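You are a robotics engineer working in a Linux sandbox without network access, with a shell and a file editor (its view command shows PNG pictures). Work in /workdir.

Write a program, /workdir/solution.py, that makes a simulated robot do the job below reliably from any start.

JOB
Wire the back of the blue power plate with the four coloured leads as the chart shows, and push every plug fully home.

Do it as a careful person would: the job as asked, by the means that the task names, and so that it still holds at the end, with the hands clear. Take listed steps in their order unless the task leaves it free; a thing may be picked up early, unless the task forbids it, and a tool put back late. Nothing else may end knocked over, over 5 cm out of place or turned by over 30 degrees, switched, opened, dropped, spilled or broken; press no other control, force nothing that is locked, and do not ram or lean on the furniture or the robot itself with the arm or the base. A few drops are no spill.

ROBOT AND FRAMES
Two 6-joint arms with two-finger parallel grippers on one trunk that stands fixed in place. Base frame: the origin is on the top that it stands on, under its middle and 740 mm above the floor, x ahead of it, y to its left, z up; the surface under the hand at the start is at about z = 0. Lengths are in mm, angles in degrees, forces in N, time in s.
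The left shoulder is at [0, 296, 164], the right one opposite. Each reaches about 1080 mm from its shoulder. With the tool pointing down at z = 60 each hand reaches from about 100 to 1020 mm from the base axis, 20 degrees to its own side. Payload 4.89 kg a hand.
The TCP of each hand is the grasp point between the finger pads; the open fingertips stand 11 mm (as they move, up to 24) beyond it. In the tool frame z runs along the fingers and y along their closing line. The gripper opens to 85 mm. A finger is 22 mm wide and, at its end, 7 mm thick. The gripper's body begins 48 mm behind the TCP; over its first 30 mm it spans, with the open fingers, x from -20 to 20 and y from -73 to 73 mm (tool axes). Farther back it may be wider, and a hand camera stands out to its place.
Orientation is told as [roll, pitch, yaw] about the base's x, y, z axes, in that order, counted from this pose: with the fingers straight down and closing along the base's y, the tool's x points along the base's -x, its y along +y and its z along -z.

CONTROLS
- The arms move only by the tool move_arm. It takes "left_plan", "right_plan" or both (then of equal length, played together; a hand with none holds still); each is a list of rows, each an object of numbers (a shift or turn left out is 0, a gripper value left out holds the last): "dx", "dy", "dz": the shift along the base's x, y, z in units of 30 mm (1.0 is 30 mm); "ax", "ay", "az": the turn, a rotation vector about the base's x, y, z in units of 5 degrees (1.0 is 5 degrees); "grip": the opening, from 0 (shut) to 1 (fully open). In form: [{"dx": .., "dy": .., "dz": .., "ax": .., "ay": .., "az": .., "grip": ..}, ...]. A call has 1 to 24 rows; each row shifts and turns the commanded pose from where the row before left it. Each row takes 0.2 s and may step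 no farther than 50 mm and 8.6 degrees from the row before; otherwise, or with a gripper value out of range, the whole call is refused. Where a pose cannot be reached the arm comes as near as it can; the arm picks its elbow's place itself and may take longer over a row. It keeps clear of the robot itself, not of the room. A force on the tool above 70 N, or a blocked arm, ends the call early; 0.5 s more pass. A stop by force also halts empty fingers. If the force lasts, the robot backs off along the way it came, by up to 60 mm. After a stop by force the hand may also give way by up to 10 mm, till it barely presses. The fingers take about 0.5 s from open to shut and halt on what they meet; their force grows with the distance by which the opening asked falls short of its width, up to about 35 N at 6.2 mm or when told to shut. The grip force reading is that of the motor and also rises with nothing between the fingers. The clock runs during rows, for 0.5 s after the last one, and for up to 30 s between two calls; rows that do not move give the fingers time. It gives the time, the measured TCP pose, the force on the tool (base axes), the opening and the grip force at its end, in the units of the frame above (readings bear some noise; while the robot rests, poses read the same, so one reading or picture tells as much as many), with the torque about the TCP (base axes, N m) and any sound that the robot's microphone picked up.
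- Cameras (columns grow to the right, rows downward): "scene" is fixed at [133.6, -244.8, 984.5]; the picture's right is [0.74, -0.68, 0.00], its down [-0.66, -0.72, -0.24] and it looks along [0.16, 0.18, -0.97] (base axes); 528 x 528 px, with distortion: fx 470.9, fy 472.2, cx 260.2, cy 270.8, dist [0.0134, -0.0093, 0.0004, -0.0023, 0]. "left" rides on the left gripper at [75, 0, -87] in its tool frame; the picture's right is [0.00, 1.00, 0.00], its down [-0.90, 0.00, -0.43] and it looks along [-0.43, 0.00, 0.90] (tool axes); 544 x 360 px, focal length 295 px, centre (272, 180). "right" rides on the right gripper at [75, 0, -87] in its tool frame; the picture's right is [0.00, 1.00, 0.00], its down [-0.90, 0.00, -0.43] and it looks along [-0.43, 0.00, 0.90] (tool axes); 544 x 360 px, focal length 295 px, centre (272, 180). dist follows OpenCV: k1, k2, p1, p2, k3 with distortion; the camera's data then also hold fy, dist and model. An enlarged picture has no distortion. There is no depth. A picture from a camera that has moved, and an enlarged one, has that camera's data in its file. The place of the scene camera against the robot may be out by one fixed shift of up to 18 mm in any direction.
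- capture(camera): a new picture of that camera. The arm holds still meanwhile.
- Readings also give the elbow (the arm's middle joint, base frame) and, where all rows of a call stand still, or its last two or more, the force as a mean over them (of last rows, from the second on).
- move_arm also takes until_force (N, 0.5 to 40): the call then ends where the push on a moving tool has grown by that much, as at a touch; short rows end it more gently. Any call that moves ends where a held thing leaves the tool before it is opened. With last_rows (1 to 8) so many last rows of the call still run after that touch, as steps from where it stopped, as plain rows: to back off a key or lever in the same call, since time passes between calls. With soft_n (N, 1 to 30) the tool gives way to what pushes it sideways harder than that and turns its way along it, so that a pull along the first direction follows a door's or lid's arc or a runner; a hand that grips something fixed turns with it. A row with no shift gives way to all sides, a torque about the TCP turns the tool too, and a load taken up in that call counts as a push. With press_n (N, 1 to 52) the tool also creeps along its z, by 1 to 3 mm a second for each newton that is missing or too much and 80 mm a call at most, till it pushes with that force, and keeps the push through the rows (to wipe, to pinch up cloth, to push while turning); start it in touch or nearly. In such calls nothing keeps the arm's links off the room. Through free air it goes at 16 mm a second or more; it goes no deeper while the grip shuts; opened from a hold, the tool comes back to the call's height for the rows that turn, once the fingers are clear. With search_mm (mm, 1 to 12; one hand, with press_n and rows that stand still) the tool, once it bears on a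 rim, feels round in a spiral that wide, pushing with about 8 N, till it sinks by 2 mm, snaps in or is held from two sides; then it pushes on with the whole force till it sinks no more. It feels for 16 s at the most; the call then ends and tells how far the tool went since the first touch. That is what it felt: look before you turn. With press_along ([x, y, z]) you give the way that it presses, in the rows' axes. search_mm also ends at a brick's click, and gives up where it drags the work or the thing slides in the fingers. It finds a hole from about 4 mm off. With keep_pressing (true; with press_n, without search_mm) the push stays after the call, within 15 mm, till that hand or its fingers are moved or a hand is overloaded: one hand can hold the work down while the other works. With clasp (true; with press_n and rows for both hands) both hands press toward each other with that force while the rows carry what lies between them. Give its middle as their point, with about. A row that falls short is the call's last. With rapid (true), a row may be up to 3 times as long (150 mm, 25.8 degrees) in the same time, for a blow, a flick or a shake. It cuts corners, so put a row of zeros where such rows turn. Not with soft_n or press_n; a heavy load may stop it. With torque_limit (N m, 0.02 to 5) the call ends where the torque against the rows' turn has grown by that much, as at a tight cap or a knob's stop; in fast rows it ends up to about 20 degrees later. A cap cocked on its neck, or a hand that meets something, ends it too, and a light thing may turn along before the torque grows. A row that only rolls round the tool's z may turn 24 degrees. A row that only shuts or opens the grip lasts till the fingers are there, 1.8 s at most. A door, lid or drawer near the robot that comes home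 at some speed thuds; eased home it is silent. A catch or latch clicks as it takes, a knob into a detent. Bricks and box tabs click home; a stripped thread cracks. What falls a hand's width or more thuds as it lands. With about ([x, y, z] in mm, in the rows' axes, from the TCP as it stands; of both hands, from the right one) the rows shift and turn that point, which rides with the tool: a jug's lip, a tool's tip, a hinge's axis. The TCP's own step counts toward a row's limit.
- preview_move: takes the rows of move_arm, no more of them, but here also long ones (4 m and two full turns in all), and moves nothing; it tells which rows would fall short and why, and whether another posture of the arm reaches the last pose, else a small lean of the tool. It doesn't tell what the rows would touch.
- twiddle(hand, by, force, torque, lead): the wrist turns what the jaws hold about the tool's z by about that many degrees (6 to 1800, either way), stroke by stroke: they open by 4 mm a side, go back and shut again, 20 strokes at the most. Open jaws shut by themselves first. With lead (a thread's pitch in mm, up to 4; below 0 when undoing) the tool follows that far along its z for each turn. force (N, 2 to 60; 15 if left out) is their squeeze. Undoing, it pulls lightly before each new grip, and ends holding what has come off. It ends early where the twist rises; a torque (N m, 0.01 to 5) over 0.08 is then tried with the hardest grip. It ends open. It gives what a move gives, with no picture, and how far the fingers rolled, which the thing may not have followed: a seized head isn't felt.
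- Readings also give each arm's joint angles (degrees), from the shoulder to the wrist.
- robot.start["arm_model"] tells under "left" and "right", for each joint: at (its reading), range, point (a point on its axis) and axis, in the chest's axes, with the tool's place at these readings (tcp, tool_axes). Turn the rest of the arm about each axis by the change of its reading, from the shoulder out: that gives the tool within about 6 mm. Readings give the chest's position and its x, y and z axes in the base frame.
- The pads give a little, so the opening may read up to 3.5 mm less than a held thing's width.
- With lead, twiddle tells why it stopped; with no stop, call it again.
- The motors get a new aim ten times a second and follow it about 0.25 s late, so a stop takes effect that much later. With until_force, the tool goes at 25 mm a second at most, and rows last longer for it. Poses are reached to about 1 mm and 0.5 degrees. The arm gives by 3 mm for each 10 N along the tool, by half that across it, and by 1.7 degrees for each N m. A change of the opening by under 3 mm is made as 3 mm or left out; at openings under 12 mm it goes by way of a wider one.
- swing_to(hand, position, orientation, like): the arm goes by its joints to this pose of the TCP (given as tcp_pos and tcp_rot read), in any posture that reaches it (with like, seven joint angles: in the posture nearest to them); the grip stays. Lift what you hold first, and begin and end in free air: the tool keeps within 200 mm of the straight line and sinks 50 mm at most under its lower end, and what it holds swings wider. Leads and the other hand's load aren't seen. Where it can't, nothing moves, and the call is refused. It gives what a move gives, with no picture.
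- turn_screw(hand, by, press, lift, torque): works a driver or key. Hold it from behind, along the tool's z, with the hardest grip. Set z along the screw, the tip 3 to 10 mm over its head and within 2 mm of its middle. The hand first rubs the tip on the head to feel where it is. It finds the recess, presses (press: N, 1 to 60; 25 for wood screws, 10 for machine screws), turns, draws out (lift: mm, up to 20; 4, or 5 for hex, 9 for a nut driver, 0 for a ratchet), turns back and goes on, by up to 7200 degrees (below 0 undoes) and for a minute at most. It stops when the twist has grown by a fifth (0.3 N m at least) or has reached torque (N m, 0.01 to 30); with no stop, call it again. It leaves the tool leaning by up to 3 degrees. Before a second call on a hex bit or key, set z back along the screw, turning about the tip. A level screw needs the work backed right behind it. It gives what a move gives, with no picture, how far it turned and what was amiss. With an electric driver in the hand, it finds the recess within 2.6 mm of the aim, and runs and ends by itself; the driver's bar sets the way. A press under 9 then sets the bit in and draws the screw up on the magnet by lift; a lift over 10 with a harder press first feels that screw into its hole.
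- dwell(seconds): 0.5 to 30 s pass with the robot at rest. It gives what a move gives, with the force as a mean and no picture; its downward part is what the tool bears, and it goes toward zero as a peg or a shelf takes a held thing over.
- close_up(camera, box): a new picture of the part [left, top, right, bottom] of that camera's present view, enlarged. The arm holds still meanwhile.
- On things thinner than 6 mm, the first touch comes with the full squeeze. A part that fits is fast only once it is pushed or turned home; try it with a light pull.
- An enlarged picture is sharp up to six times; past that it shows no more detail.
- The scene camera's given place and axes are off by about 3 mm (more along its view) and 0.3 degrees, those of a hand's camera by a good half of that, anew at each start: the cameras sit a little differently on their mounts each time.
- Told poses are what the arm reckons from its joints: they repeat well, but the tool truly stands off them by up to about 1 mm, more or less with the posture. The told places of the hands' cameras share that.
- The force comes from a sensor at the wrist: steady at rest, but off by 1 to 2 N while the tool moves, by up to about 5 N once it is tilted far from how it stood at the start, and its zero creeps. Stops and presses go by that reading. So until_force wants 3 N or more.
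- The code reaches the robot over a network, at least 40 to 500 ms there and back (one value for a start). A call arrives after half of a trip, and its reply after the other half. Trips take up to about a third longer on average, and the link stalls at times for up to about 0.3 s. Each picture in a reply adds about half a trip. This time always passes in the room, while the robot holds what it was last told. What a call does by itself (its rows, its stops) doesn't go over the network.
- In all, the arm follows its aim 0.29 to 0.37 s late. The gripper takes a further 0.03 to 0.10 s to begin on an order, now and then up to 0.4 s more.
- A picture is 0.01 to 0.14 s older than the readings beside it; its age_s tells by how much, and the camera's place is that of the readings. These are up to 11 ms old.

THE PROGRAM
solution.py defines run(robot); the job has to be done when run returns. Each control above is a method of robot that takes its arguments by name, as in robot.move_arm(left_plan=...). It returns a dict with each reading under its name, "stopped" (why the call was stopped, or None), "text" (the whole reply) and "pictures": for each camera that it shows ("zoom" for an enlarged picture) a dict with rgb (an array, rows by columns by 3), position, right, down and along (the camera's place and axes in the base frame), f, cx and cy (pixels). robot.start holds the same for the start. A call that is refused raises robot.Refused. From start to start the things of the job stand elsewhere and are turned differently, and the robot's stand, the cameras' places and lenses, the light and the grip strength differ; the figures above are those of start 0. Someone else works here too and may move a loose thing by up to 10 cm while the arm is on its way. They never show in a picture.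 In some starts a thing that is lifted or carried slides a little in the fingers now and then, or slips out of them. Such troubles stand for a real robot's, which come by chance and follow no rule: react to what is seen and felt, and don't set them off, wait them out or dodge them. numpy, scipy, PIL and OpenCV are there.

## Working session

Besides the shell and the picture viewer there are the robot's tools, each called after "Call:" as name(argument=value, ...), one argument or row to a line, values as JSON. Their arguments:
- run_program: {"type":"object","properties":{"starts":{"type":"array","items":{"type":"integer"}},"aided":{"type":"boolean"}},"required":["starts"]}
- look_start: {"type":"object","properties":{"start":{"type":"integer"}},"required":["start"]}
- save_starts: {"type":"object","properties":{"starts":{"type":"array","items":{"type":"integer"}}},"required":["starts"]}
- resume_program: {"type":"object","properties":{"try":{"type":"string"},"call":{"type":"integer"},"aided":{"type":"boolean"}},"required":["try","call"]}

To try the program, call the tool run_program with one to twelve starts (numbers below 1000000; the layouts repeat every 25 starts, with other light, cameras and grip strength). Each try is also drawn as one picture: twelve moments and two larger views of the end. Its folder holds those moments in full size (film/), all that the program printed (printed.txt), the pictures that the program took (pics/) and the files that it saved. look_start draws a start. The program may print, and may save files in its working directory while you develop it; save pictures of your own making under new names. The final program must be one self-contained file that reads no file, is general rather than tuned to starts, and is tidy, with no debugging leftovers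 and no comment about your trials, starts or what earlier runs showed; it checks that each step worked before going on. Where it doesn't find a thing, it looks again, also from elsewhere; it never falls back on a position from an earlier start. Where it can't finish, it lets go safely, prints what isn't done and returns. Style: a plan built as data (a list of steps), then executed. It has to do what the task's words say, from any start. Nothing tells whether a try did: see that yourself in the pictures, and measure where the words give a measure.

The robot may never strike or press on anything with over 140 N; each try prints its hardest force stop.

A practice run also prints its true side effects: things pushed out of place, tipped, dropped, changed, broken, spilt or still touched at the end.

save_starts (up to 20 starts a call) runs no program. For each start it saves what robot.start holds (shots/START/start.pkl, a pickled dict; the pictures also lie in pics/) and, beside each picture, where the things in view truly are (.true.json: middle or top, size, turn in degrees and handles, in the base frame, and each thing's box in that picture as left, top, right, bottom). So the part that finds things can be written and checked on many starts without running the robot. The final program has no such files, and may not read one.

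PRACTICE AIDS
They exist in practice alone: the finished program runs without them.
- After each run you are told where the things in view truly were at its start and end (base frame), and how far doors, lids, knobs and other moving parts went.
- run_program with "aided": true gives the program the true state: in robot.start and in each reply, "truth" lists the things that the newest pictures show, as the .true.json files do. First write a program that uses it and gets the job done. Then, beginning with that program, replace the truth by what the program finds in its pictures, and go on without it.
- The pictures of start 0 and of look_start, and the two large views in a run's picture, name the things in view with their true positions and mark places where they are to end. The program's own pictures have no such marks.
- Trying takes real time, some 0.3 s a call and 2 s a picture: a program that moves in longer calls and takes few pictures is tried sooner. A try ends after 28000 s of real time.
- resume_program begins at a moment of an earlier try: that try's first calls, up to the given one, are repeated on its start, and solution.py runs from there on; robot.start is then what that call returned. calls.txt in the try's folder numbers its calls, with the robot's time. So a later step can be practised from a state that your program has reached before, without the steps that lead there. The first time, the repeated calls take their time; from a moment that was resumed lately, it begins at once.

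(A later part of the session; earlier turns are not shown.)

Call:
run_program(
  starts=[103,104,108,110,113,114,116,117,118,119,121,122],
)

```text
start 103: the program ran to its end; ended at 2960 s after 1136 calls; force stops 0; side effects: none; picture: runs/021_start103/film.png
truly, at the start (base frame, mm): red lead middle [173.0, -4.0, 6.0]; red plug middle [168.0, -103.0, 6.0], turned -98.0 degrees; red plug middle [181.0, -26.0, 9.0], turned -179.0 degrees; green lead middle [497.0, 93.0, 14.0]; green plug middle [524.0, 106.0, 9.0], turned 50.0 degrees; green plug middle [435.0, 43.0, 6.0], turned -159.0 degrees; yellow lead middle [82.0, -235.0, 5.0]; yellow plug middle [86.0, -113.0, 6.0], turned 42.0 degrees; yellow plug middle [125.0, -286.0, 6.0], turned -23.0 degrees; black lead middle [331.0, -399.0, 18.0]; black plug middle [297.0, -363.0, 6.0], turned -70.0 degrees; wiring chart middle [567.0, -154.0, 133.0], turned -100.0 degrees; light bulb middle [450.0, 248.0, 41.0], turned -98.0 degrees; shade ring middle [346.0, 227.0, 8.0], turned -98.0 degrees; clamped power plate middle [268.0, -113.0, 25.0], turned -98.0 degrees; cable bush middle [457.0, 338.0, 11.0], turned -98.0 degrees
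truly, at the end (base frame, mm): red lead middle [343.0, -80.0, 37.0]; red plug middle [288.0, -104.0, 54.0], turned -82.0 degrees; red plug middle [312.0, -31.0, 54.0], turned 168.0 degrees; green lead middle [266.0, -134.0, 88.0]; green plug middle [275.0, -188.0, 57.0], turned -178.0 degrees; green plug middle [282.0, -26.0, 54.0], turned -109.0 degrees; yellow lead middle [233.0, -175.0, 46.0]; yellow plug middle [251.0, -99.0, 54.0], turned 98.0 degrees; yellow plug middle [245.0, -167.0, 54.0], turned -137.0 degrees; black lead middle [214.0, -132.0, 47.0]; black plug middle [239.0, -198.0, 54.0], turned 125.0 degrees; black plug middle [248.0, -21.0, 54.0], turned 101.0 degrees; fuse board leaflet middle [666.0, 588.0, 133.0], turned -98.0 degrees

start 104: the program ran to its end; ended at 3120 s after 1173 calls; force stops 0; side effects: none; picture: runs/021_start104/film.png
truly, at the start (base frame, mm): red lead middle [483.0, 107.0, 3.0]; red plug middle [506.0, 237.0, 6.0], turned 173.0 degrees; red plug middle [496.0, 1.0, 6.0], turned -87.0 degrees; green lead middle [247.0, 125.0, 9.0]; green plug middle [194.0, 21.0, 6.0], turned -82.0 degrees; green plug middle [261.0, 65.0, 6.0], turned 41.0 degrees; yellow lead middle [308.0, -279.0, 14.0]; yellow plug middle [297.0, -230.0, 6.0], turned 31.0 degrees; yellow plug middle [342.0, -247.0, 6.0], turned -10.0 degrees; black lead middle [250.0, -251.0, 8.0]; black plug middle [279.0, -209.0, 8.0], turned 157.0 degrees; black plug middle [245.0, -139.0, 6.0], turned -111.0 degrees; wiring chart middle [658.0, -33.0, 133.0], turned -82.0 degrees; clamped power plate middle [390.0, -91.0, 25.0], turned -85.0 degrees; light bulb middle [450.0, 306.0, 41.0], turned -84.0 degrees; shade ring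 middle [354.0, 260.0, 8.0], turned -84.0 degrees
truly, at the end (base frame, mm): red lead middle [429.0, -29.0, 44.0]; red plug middle [408.0, -78.0, 54.0], turned -84.0 degrees; red plug middle [415.0, -1.0, 54.0], turned -101.0 degrees; green lead middle [458.0, -121.0, 38.0]; green plug middle [383.0, -4.0, 54.0], turned -130.0 degrees; green plug middle [415.0, -162.0, 54.0], turned -161.0 degrees; yellow lead middle [334.0, -102.0, 39.0]; yellow plug middle [371.0, -80.0, 54.0], turned -7.0 degrees; yellow plug middle [379.0, -148.0, 54.0], turned 31.0 degrees; black lead middle [344.0, -117.0, 40.0]; black plug middle [349.0, -6.0, 54.0], turned 66.0 degrees; black plug middle [383.0, -181.0, 54.0], turned -146.0 degrees; fuse board leaflet middle [578.0, 687.0, 133.0], turned -84.0 degrees

start 108: the program ran to its end; ended at 2737 s after 1061 calls; force stops 0; side effects: none; picture: runs/021_start108/film.png
truly, at the start (base frame, mm): red lead middle [494.0, -11.0, 8.0]; red plug middle [484.0, -127.0, 7.0], turned 88.0 degrees; red plug middle [458.0, 3.0, 8.0], turned 26.0 degrees; green lead middle [250.0, -22.0, 20.0]; green plug middle [225.0, -21.0, 7.0], turned -179.0 degrees; green plug middle [170.0, -57.0, 6.0], turned -53.0 degrees; yellow lead middle [332.0, -274.0, 31.0]; yellow plug middle [410.0, -258.0, 7.0], turned -46.0 degrees; yellow plug middle [250.0, -274.0, 7.0], turned -166.0 degrees; black lead middle [350.0, -332.0, 8.0]; black plug middle [354.0, -362.0, 6.0], turned -69.0 degrees; black plug middle [288.0, -374.0, 6.0], turned -157.0 degrees; wiring chart middle [621.0, -115.0, 133.0], turned -98.0 degrees; light bulb middle [493.0, 264.0, 41.0], turned -97.0 degrees; clamped power plate middle [331.0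, -95.0, 25.0], turned -97.0 degrees; shade ring middle [390.0, 240.0, 8.0], turned -97.0 degrees
truly, at the end (base frame, mm): red lead middle [385.0, -61.0, 39.0]; red plug middle [374.0, -11.0, 54.0], turned -86.0 degrees; red plug middle [350.0, -84.0, 54.0], turned 2.0 degrees; green lead middle [396.0, -64.0, 43.0]; green plug middle [342.0, -7.0, 54.0], turned -67.0 degrees; green plug middle [341.0, -168.0, 54.0], turned -82.0 degrees; yellow lead middle [268.0, -107.0, 53.0]; yellow plug middle [313.0, -80.0, 54.0], turned 73.0 degrees; yellow plug middle [308.0, -149.0, 54.0], turned 96.0 degrees; black lead middle [274.0, -108.0, 30.0]; black plug middle [304.0, -180.0, 54.0], turned 49.0 degrees; black plug middle [310.0, -4.0, 54.0], turned -141.0 degrees

start 110: the program ran to its end; ended at 4024 s after 1687 calls; force stops 0; side effects: none; picture: runs/021_start110/film.png
truly, at the start (base frame, mm): red lead middle [310.0, -242.0, 23.0]; red plug middle [267.0, -165.0, 6.0], turned 170.0 degrees; red plug middle [240.0, -292.0, 6.0], turned -147.0 degrees; green lead middle [299.0, -299.0, 5.0]; green plug middle [370.0, -175.0, 6.0], turned 96.0 degrees; green plug middle [174.0, -375.0, 6.0], turned -170.0 degrees; yellow lead middle [94.0, -735.0, 4.0]; yellow plug middle [83.0, -706.0, 7.0], turned -66.0 degrees; yellow plug middle [189.0, -736.0, 6.0], turned 42.0 degrees; black lead middle [358.0, -623.0, 9.0]; black plug middle [253.0, -741.0, 7.0], turned -114.0 degrees; black plug middle [394.0, -528.0, 6.0], turned 24.0 degrees; light bulb middle [451.0, -91.0, 41.0], turned -96.0 degrees; cable bush middle [455.0, -1.0, 11.0], turned -96.0 degrees; lamp holder middle [366.0, -37.0, 24.0], turned -96.0 degrees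; cable bush middle [462.0, 59.0, 11.0], turned -96.0 degrees
truly, at the end (base frame, mm): red lead middle [345.0, -399.0, 58.0]; red plug middle [335.0, -368.0, 54.0], turned -97.0 degrees; red plug middle [312.0, -441.0, 54.0], turned 30.0 degrees; green lead middle [329.0, -394.0, 56.0]; green plug middle [304.0, -524.0, 54.0], turned 9.0 degrees; yellow lead middle [305.0, -453.0, 52.0]; yellow plug middle [276.0, -437.0, 54.0], turned 18.0 degrees; yellow plug middle [272.0, -507.0, 54.0], turned -145.0 degrees; black lead middle [245.0, -444.0, 54.0]; black plug middle [268.0, -538.0, 54.0], turned 142.0 degrees; fuse board leaflet middle [657.0, 255.0, 133.0], turned -96.0 degrees

start 113: the program ran to its end; ended at 2398 s after 1089 calls; force stops 0; side effects: none; picture: runs/021_start113/film.png
truly, at the start (base frame, mm): red lead middle [450.0, -38.0, 3.0]; red plug middle [464.0, 62.0, 6.0], turned -4.0 degrees; red plug middle [466.0, -129.0, 7.0], turned -166.0 degrees; green lead middle [244.0, 124.0, 13.0]; green plug middle [167.0, 43.0, 6.0], turned -163.0 degrees; green plug middle [160.0, 173.0, 6.0], turned 18.0 degrees; yellow lead middle [363.0, -284.0, 11.0]; yellow plug middle [321.0, -389.0, 6.0], turned 115.0 degrees; yellow plug middle [428.0, -197.0, 6.0], turned 65.0 degrees; black lead middle [293.0, -216.0, 11.0]; black plug middle [201.0, -181.0, 6.0], turned -119.0 degrees; black plug middle [398.0, -131.0, 7.0], turned 3.0 degrees; wiring chart middle [612.0, -125.0, 133.0], turned -99.0 degrees; clamped power plate middle [316.0, -118.0, 25.0], turned -99.0 degrees; light bulb middle [496.0, 232.0, 41.0], turned -99.0 degrees; shade ring middle [392.0, 214.0, 8.0], turned -99.0 degrees
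truly, at the end (base frame, mm): red lead middle [376.0, -80.0, 47.0]; red plug middle [364.0, -36.0, 54.0], turned -84.0 degrees; red plug middle [337.0, -109.0, 54.0], turned -88.0 degrees; green lead middle [400.0, -109.0, 40.0]; green plug middle [332.0, -31.0, 54.0], turned -100.0 degrees; green plug middle [324.0, -192.0, 54.0], turned -69.0 degrees; yellow lead middle [290.0, -134.0, 51.0]; yellow plug middle [292.0, -171.0, 54.0], turned -147.0 degrees; yellow plug middle [300.0, -103.0, 54.0], turned 107.0 degrees; black lead middle [267.0, -121.0, 44.0]; black plug middle [300.0, -25.0, 54.0], turned -18.0 degrees; black plug middle [286.0, -203.0, 54.0], turned 162.0 degrees

start 114: the program ran to its end; ended at 2382 s after 980 calls; force stops 0; side effects: none; picture: runs/021_start114/film.png
truly, at the start (base frame, mm): red lead middle [240.0, 170.0, 10.0]; red plug middle [314.0, 192.0, 6.0], turned -160.0 degrees; red plug middle [306.0, 149.0, 6.0], turned 169.0 degrees; green lead middle [433.0, 106.0, 10.0]; green plug middle [377.0, 190.0, 6.0], turned 8.0 degrees; green plug middle [427.0, 21.0, 6.0], turned 35.0 degrees; yellow lead middle [251.0, -407.0, 26.0]; yellow plug middle [348.0, -420.0, 6.0], turned -164.0 degrees; yellow plug middle [273.0, -406.0, 7.0], turned 167.0 degrees; black lead middle [469.0, -151.0, 22.0]; black plug middle [427.0, -237.0, 6.0], turned 25.0 degrees; black plug middle [397.0, -145.0, 6.0], turned 108.0 degrees; light bulb middle [491.0, 249.0, 41.0], turned -99.0 degrees; wiring chart middle [604.0, -140.0, 133.0], turned -99.0 degrees; shade ring middle [387.0, 230.0, 8.0], turned -99.0 degrees; cable bush middle [500.0, 338.0, 11.0], turned -99.0 degrees
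truly, at the end (base frame, mm): red lead middle [377.0, -84.0, 59.0]; red plug middle [361.0, -21.0, 54.0], turned -85.0 degrees; red plug middle [334.0, -95.0, 54.0], turned 157.0 degrees; green lead middle [379.0, -83.0, 30.0]; green plug middle [323.0, -177.0, 54.0], turned -84.0 degrees; green plug middle [329.0, -17.0, 54.0], turned -143.0 degrees; yellow lead middle [246.0, -123.0, 33.0]; yellow plug middle [298.0, -88.0, 54.0], turned 74.0 degrees; yellow plug middle [290.0, -155.0, 54.0], turned 5.0 degrees; black lead middle [278.0, -96.0, 38.0]; black plug middle [286.0, -188.0, 54.0], turned -142.0 degrees; black plug middle [296.0, -11.0, 54.0], turned 54.0 degrees; cable bush middle [509.0, 398.0, 11.0], turned -99.0 degrees

start 116: the program ran to its end; ended at 3132 s after 1488 calls; force stops 0; side effects: none; picture: runs/021_start116/film.png
truly, at the start (base frame, mm): red lead middle [426.0, 246.0, 17.0]; red plug middle [509.0, 197.0, 6.0], turned 158.0 degrees; red plug middle [340.0, 215.0, 6.0], turned -170.0 degrees; green lead middle [222.0, 64.0, 5.0]; green plug middle [220.0, -93.0, 6.0], turned 166.0 degrees; green plug middle [284.0, 203.0, 6.0], turned 175.0 degrees; yellow lead middle [426.0, -263.0, 17.0]; yellow plug middle [494.0, -204.0, 6.0], turned -54.0 degrees; yellow plug middle [373.0, -356.0, 6.0], turned -55.0 degrees; black lead middle [370.0, -6.0, 12.0]; black plug middle [245.0, -10.0, 7.0], turned 73.0 degrees; black plug middle [492.0, 14.0, 6.0], turned 63.0 degrees; wiring chart middle [643.0, -174.0, 133.0], turned -92.0 degrees; light bulb middle [484.0, 312.0, 41.0], turned -91.0 degrees; shade ring middle [383.0, 279.0, 8.0], turned -91.0 degrees; clamped power plate middle [356.0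, -61.0, 25.0], turned -91.0 degrees
truly, at the end (base frame, mm): red lead middle [359.0, -5.0, 66.0]; red plug middle [391.0, 27.0, 54.0], turned -81.0 degrees; red plug middle [375.0, -50.0, 54.0], turned -150.0 degrees; green lead middle [400.0, -46.0, 40.0]; green plug middle [374.0, -133.0, 54.0], turned -76.0 degrees; green plug middle [359.0, 27.0, 54.0], turned -135.0 degrees; yellow lead middle [325.0, -64.0, 51.0]; yellow plug middle [338.0, -48.0, 54.0], turned 94.0 degrees; yellow plug middle [338.0, -117.0, 54.0], turned 110.0 degrees; black lead middle [289.0, -29.0, 57.0]; black plug middle [339.0, -148.0, 54.0], turned 15.0 degrees; black plug middle [325.0, 28.0, 54.0], turned 71.0 degrees; light bulb middle [484.0, 312.0, 41.0], turned -91.0 degrees; cable bush middle [480.0, 402.0, 11.0], turned -91.0 degrees

start 117: the program ran to its end; ended at 3208 s after 1260 calls; force stops 0; side effects: none; picture: runs/021_start117/film.png
truly, at the start (base frame, mm): red lead middle [356.0, -365.0, 12.0]; red plug middle [446.0, -452.0, 8.0], turned -70.0 degrees; red plug middle [244.0, -312.0, 6.0], turned -119.0 degrees; green lead middle [278.0, -394.0, 9.0]; green plug middle [191.0, -521.0, 6.0], turned 87.0 degrees; green plug middle [398.0, -347.0, 8.0], turned 44.0 degrees; yellow lead middle [193.0, -820.0, 20.0]; yellow plug middle [135.0, -775.0, 6.0], turned -1.0 degrees; yellow plug middle [197.0, -790.0, 6.0], turned -113.0 degrees; black lead middle [466.0, -685.0, 5.0]; black plug middle [464.0, -588.0, 7.0], turned 9.0 degrees; black plug middle [456.0, -651.0, 9.0], turned 41.0 degrees; light bulb middle [459.0, -141.0, 41.0], turned -90.0 degrees; voltmeter middle [369.0, -6.0, 17.0], turned -110.0 degrees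; lamp holder middle [369.0, -96.0, 24.0], turned -90.0 degrees; cable bush middle [454.0, -51.0, 11.0], turned -90.0 degrees
truly, at the end (base frame, mm): red lead middle [411.0, -426.0, 52.0]; red plug middle [370.0, -428.0, 54.0], turned -30.0 degrees; red plug middle [356.0, -504.0, 54.0], turned -68.0 degrees; green lead middle [289.0, -524.0, 50.0]; green plug middle [337.0, -429.0, 54.0], turned 146.0 degrees; green plug middle [355.0, -588.0, 54.0], turned -28.0 degrees; yellow lead middle [283.0, -527.0, 43.0]; yellow plug middle [320.0, -572.0, 54.0], turned 96.0 degrees; yellow plug middle [320.0, -505.0, 54.0], turned 178.0 degrees; black lead middle [304.0, -476.0, 58.0]; black plug middle [320.0, -604.0, 54.0], turned 47.0 degrees; black plug middle [306.0, -427.0, 54.0], turned -21.0 degrees; fuse board leaflet middle [628.0, 224.0, 133.0], turned -90.0 degrees

start 118: the program ran to its end; ended at 2488 s after 1088 calls; force stops 0; side effects: none; picture: runs/021_start118/film.png
truly, at the start (base frame, mm): red lead middle [199.0, 46.0, 4.0]; red plug middle [210.0, 178.0, 6.0], turned 52.0 degrees; red plug middle [194.0, -81.0, 6.0], turned 13.0 degrees; green lead middle [350.0, -2.0, 12.0]; green plug middle [218.0, -17.0, 7.0], turned 121.0 degrees; green plug middle [420.0, -116.0, 6.0], turned 89.0 degrees; yellow lead middle [306.0, -261.0, 21.0]; yellow plug middle [416.0, -229.0, 7.0], turned -35.0 degrees; yellow plug middle [267.0, -284.0, 6.0], turned 147.0 degrees; black lead middle [468.0, -400.0, 18.0]; black plug middle [428.0, -282.0, 7.0], turned -70.0 degrees; black plug middle [452.0, -425.0, 7.0], turned 81.0 degrees; wiring chart middle [610.0, -179.0, 133.0], turned -92.0 degrees; light bulb middle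 [472.0, 237.0, 41.0], turned -94.0 degrees; clamped power plate middle [324.0, -128.0, 25.0], turned -94.0 degrees; shade ring middle [369.0, 209.0, 8.0], turned -94.0 degrees
truly, at the end (base frame, mm): red lead middle [360.0, -74.0, 73.0]; red plug middle [345.0, -117.0, 54.0], turned -83.0 degrees; red plug middle [362.0, -43.0, 54.0], turned 99.0 degrees; green lead middle [367.0, -150.0, 56.0]; green plug middle [332.0, -41.0, 54.0], turned -124.0 degrees; green plug middle [337.0, -202.0, 54.0], turned 176.0 degrees; yellow lead middle [307.0, -133.0, 66.0]; yellow plug middle [309.0, -115.0, 54.0], turned -90.0 degrees; yellow plug middle [304.0, -183.0, 54.0], turned 84.0 degrees; black lead middle [273.0, -161.0, 54.0]; black plug middle [298.0, -38.0, 54.0], turned 100.0 degrees; black plug middle [302.0, -216.0, 54.0], turned -172.0 degrees; cable bush middle [478.0, 387.0, 11.0], turned -94.0 degrees

start 119: the program ran to its end; ended at 2563 s after 1059 calls; force stops 0; side effects: none; picture: runs/021_start119/film.png
truly, at the start (base frame, mm): red lead middle [241.0, 171.0, 14.0]; red plug middle [266.0, 255.0, 6.0], turned -131.0 degrees; red plug middle [270.0, 214.0, 6.0], turned 178.0 degrees; green lead middle [453.0, 181.0, 4.0]; green plug middle [389.0, 194.0, 7.0], turned 112.0 degrees; green plug middle [460.0, 220.0, 8.0], turned 112.0 degrees; yellow lead middle [267.0, -151.0, 27.0]; yellow plug middle [245.0, -187.0, 6.0], turned 129.0 degrees; yellow plug middle [250.0, -225.0, 6.0], turned 157.0 degrees; black lead middle [453.0, -278.0, 10.0]; black plug middle [535.0, -336.0, 6.0], turned 20.0 degrees; black plug middle [522.0, -276.0, 6.0], turned 132.0 degrees; wiring chart middle [613.0, 33.0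, 133.0], turned -86.0 degrees; light bulb middle [422.0, 349.0, 41.0], turned -86.0 degrees; clamped power plate middle [329.0, -31.0, 25.0], turned -82.0 degrees; shade ring middle [325.0, 307.0, 8.0], turned -86.0 degrees
truly, at the end (base frame, mm): red lead middle [371.0, 36.0, 54.0]; red plug middle [350.0, 61.0, 54.0], turned -73.0 degrees; red plug middle [346.0, -18.0, 54.0], turned -155.0 degrees; green lead middle [404.0, -9.0, 31.0]; green plug middle [318.0, 55.0, 54.0], turned -127.0 degrees; green plug middle [358.0, -100.0, 54.0], turned -82.0 degrees; yellow lead middle [259.0, -60.0, 26.0]; yellow plug middle [309.0, -22.0, 54.0], turned 83.0 degrees; yellow plug middle [320.0, -89.0, 54.0], turned 83.0 degrees; black lead middle [274.0, -56.0, 41.0]; black plug middle [327.0, -120.0, 54.0], turned -49.0 degrees; black plug middle [285.0, 51.0, 54.0], turned 117.0 degrees; fuse board leaflet middle [565.0, 725.0, 133.0], turned -86.0 degrees; light bulb middle [422.0, 349.0, 41.0], turned -86.0 degrees

start 121: the program ran to its end; ended at 2660 s after 1119 calls; force stops 0; side effects: none; picture: runs/021_start121/film.png
truly, at the start (base frame, mm): red lead middle [457.0, -122.0, 4.0]; red plug middle [483.0, -8.0, 9.0], turned 48.0 degrees; red plug middle [453.0, -242.0, 6.0], turned 86.0 degrees; green lead middle [365.0, 68.0, 8.0]; green plug middle [233.0, 99.0, 6.0], turned -176.0 degrees; green plug middle [392.0, 88.0, 9.0], turned 56.0 degrees; yellow lead middle [199.0, -303.0, 14.0]; yellow plug middle [235.0, -332.0, 6.0], turned -169.0 degrees; yellow plug middle [229.0, -372.0, 6.0], turned -112.0 degrees; black lead middle [337.0, -433.0, 15.0]; black plug middle [305.0, -480.0, 6.0], turned -34.0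 degrees; black plug middle [400.0, -526.0, 6.0], turned 116.0 degrees; wiring chart middle [627.0, -222.0, 133.0], turned -94.0 degrees; light bulb middle [493.0, 168.0, 41.0], turned -95.0 degrees; clamped power plate middle [339.0, -194.0, 25.0], turned -95.0 degrees; cable bush middle [497.0, 258.0, 11.0], turned -95.0 degrees
truly, at the end (base frame, mm): red lead middle [402.0, -128.0, 49.0]; red plug middle [380.0, -111.0, 54.0], turned -167.0 degrees; red plug middle [360.0, -184.0, 54.0], turned -76.0 degrees; green lead middle [396.0, -195.0, 47.0]; green plug middle [348.0, -106.0, 54.0], turned -49.0 degrees; green plug middle [351.0, -269.0, 54.0], turned -155.0 degrees; yellow lead middle [283.0, -164.0, 34.0]; yellow plug middle [322.0, -180.0, 54.0], turned 55.0 degrees; yellow plug middle [318.0, -248.0, 54.0], turned 57.0 degrees; black lead middle [272.0, -218.0, 33.0]; black plug middle [316.0, -282.0, 54.0], turned 179.0 degrees; black plug middle [315.0, -104.0, 54.0], turned 96.0 degrees; fuse board leaflet middle [695.0, 516.0, 133.0], turned -95.0 degrees

start 122: the program ran to its end; ended at 3774 s after 1570 calls; force stops 0; side effects: none; picture: runs/021_start122/film.png
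truly, at the start (base frame, mm): red lead middle [299.0, 127.0, 12.0]; red plug middle [228.0, 10.0, 7.0], turned -176.0 degrees; red plug middle [377.0, 219.0, 6.0], turned 27.0 degrees; green lead middle [350.0, 80.0, 10.0]; green plug middle [422.0, -13.0, 6.0], turned -97.0 degrees; green plug middle [212.0, 93.0, 6.0], turned -51.0 degrees; yellow lead middle [297.0, -321.0, 21.0]; yellow plug middle [368.0, -364.0, 6.0], turned -34.0 degrees; yellow plug middle [336.0, -354.0, 6.0], turned -50.0 degrees; black lead middle [277.0, -168.0, 17.0]; black plug middle [179.0, -115.0, 6.0], turned -141.0 degrees; black plug middle [399.0, -168.0, 6.0], turned -90.0 degrees; wiring chart middle [596.0, -105.0, 133.0], turned -93.0 degrees; light bulb middle [448.0, 299.0, 41.0], turned -94.0 degrees; clamped power plate middle [305.0, -68.0, 25.0], turned -94.0 degrees; five-pin socket middle [1007.0, -569.0, 95.0], turned 149.0 degrees
truly, at the end (base frame, mm): red lead middle [350.0, -55.0, 61.0]; red plug middle [344.0, 18.0, 54.0], turned -154.0 degrees; red plug middle [325.0, -56.0, 54.0], turned -75.0 degrees; green lead middle [337.0, -39.0, 64.0]; green plug middle [320.0, -140.0, 54.0], turned -77.0 degrees; green plug middle [313.0, 20.0, 54.0], turned -123.0 degrees; yellow lead middle [335.0, -79.0, 53.0]; yellow plug middle [286.0, -121.0, 54.0], turned 10.0 degrees; yellow plug middle [330.0, -25.0, 36.0], turned -3.0 degrees; black lead middle [277.0, -2.0, 57.0]; black plug middle [279.0, 24.0, 54.0], turned 69.0 degrees; black plug middle [283.0, -153.0, 54.0], turned 13.0 degrees; fuse board leaflet middle [640.0, 653.0, 133.0], turned -94.0 degrees; cable bush middle [453.0, 449.0, 11.0], turned -94.0 degrees
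Not done: connect plug 2 of the yellow lead (the fingers cannot get at the lead).
Not done: push home the plug of switch OUT (no plug is in it).
```

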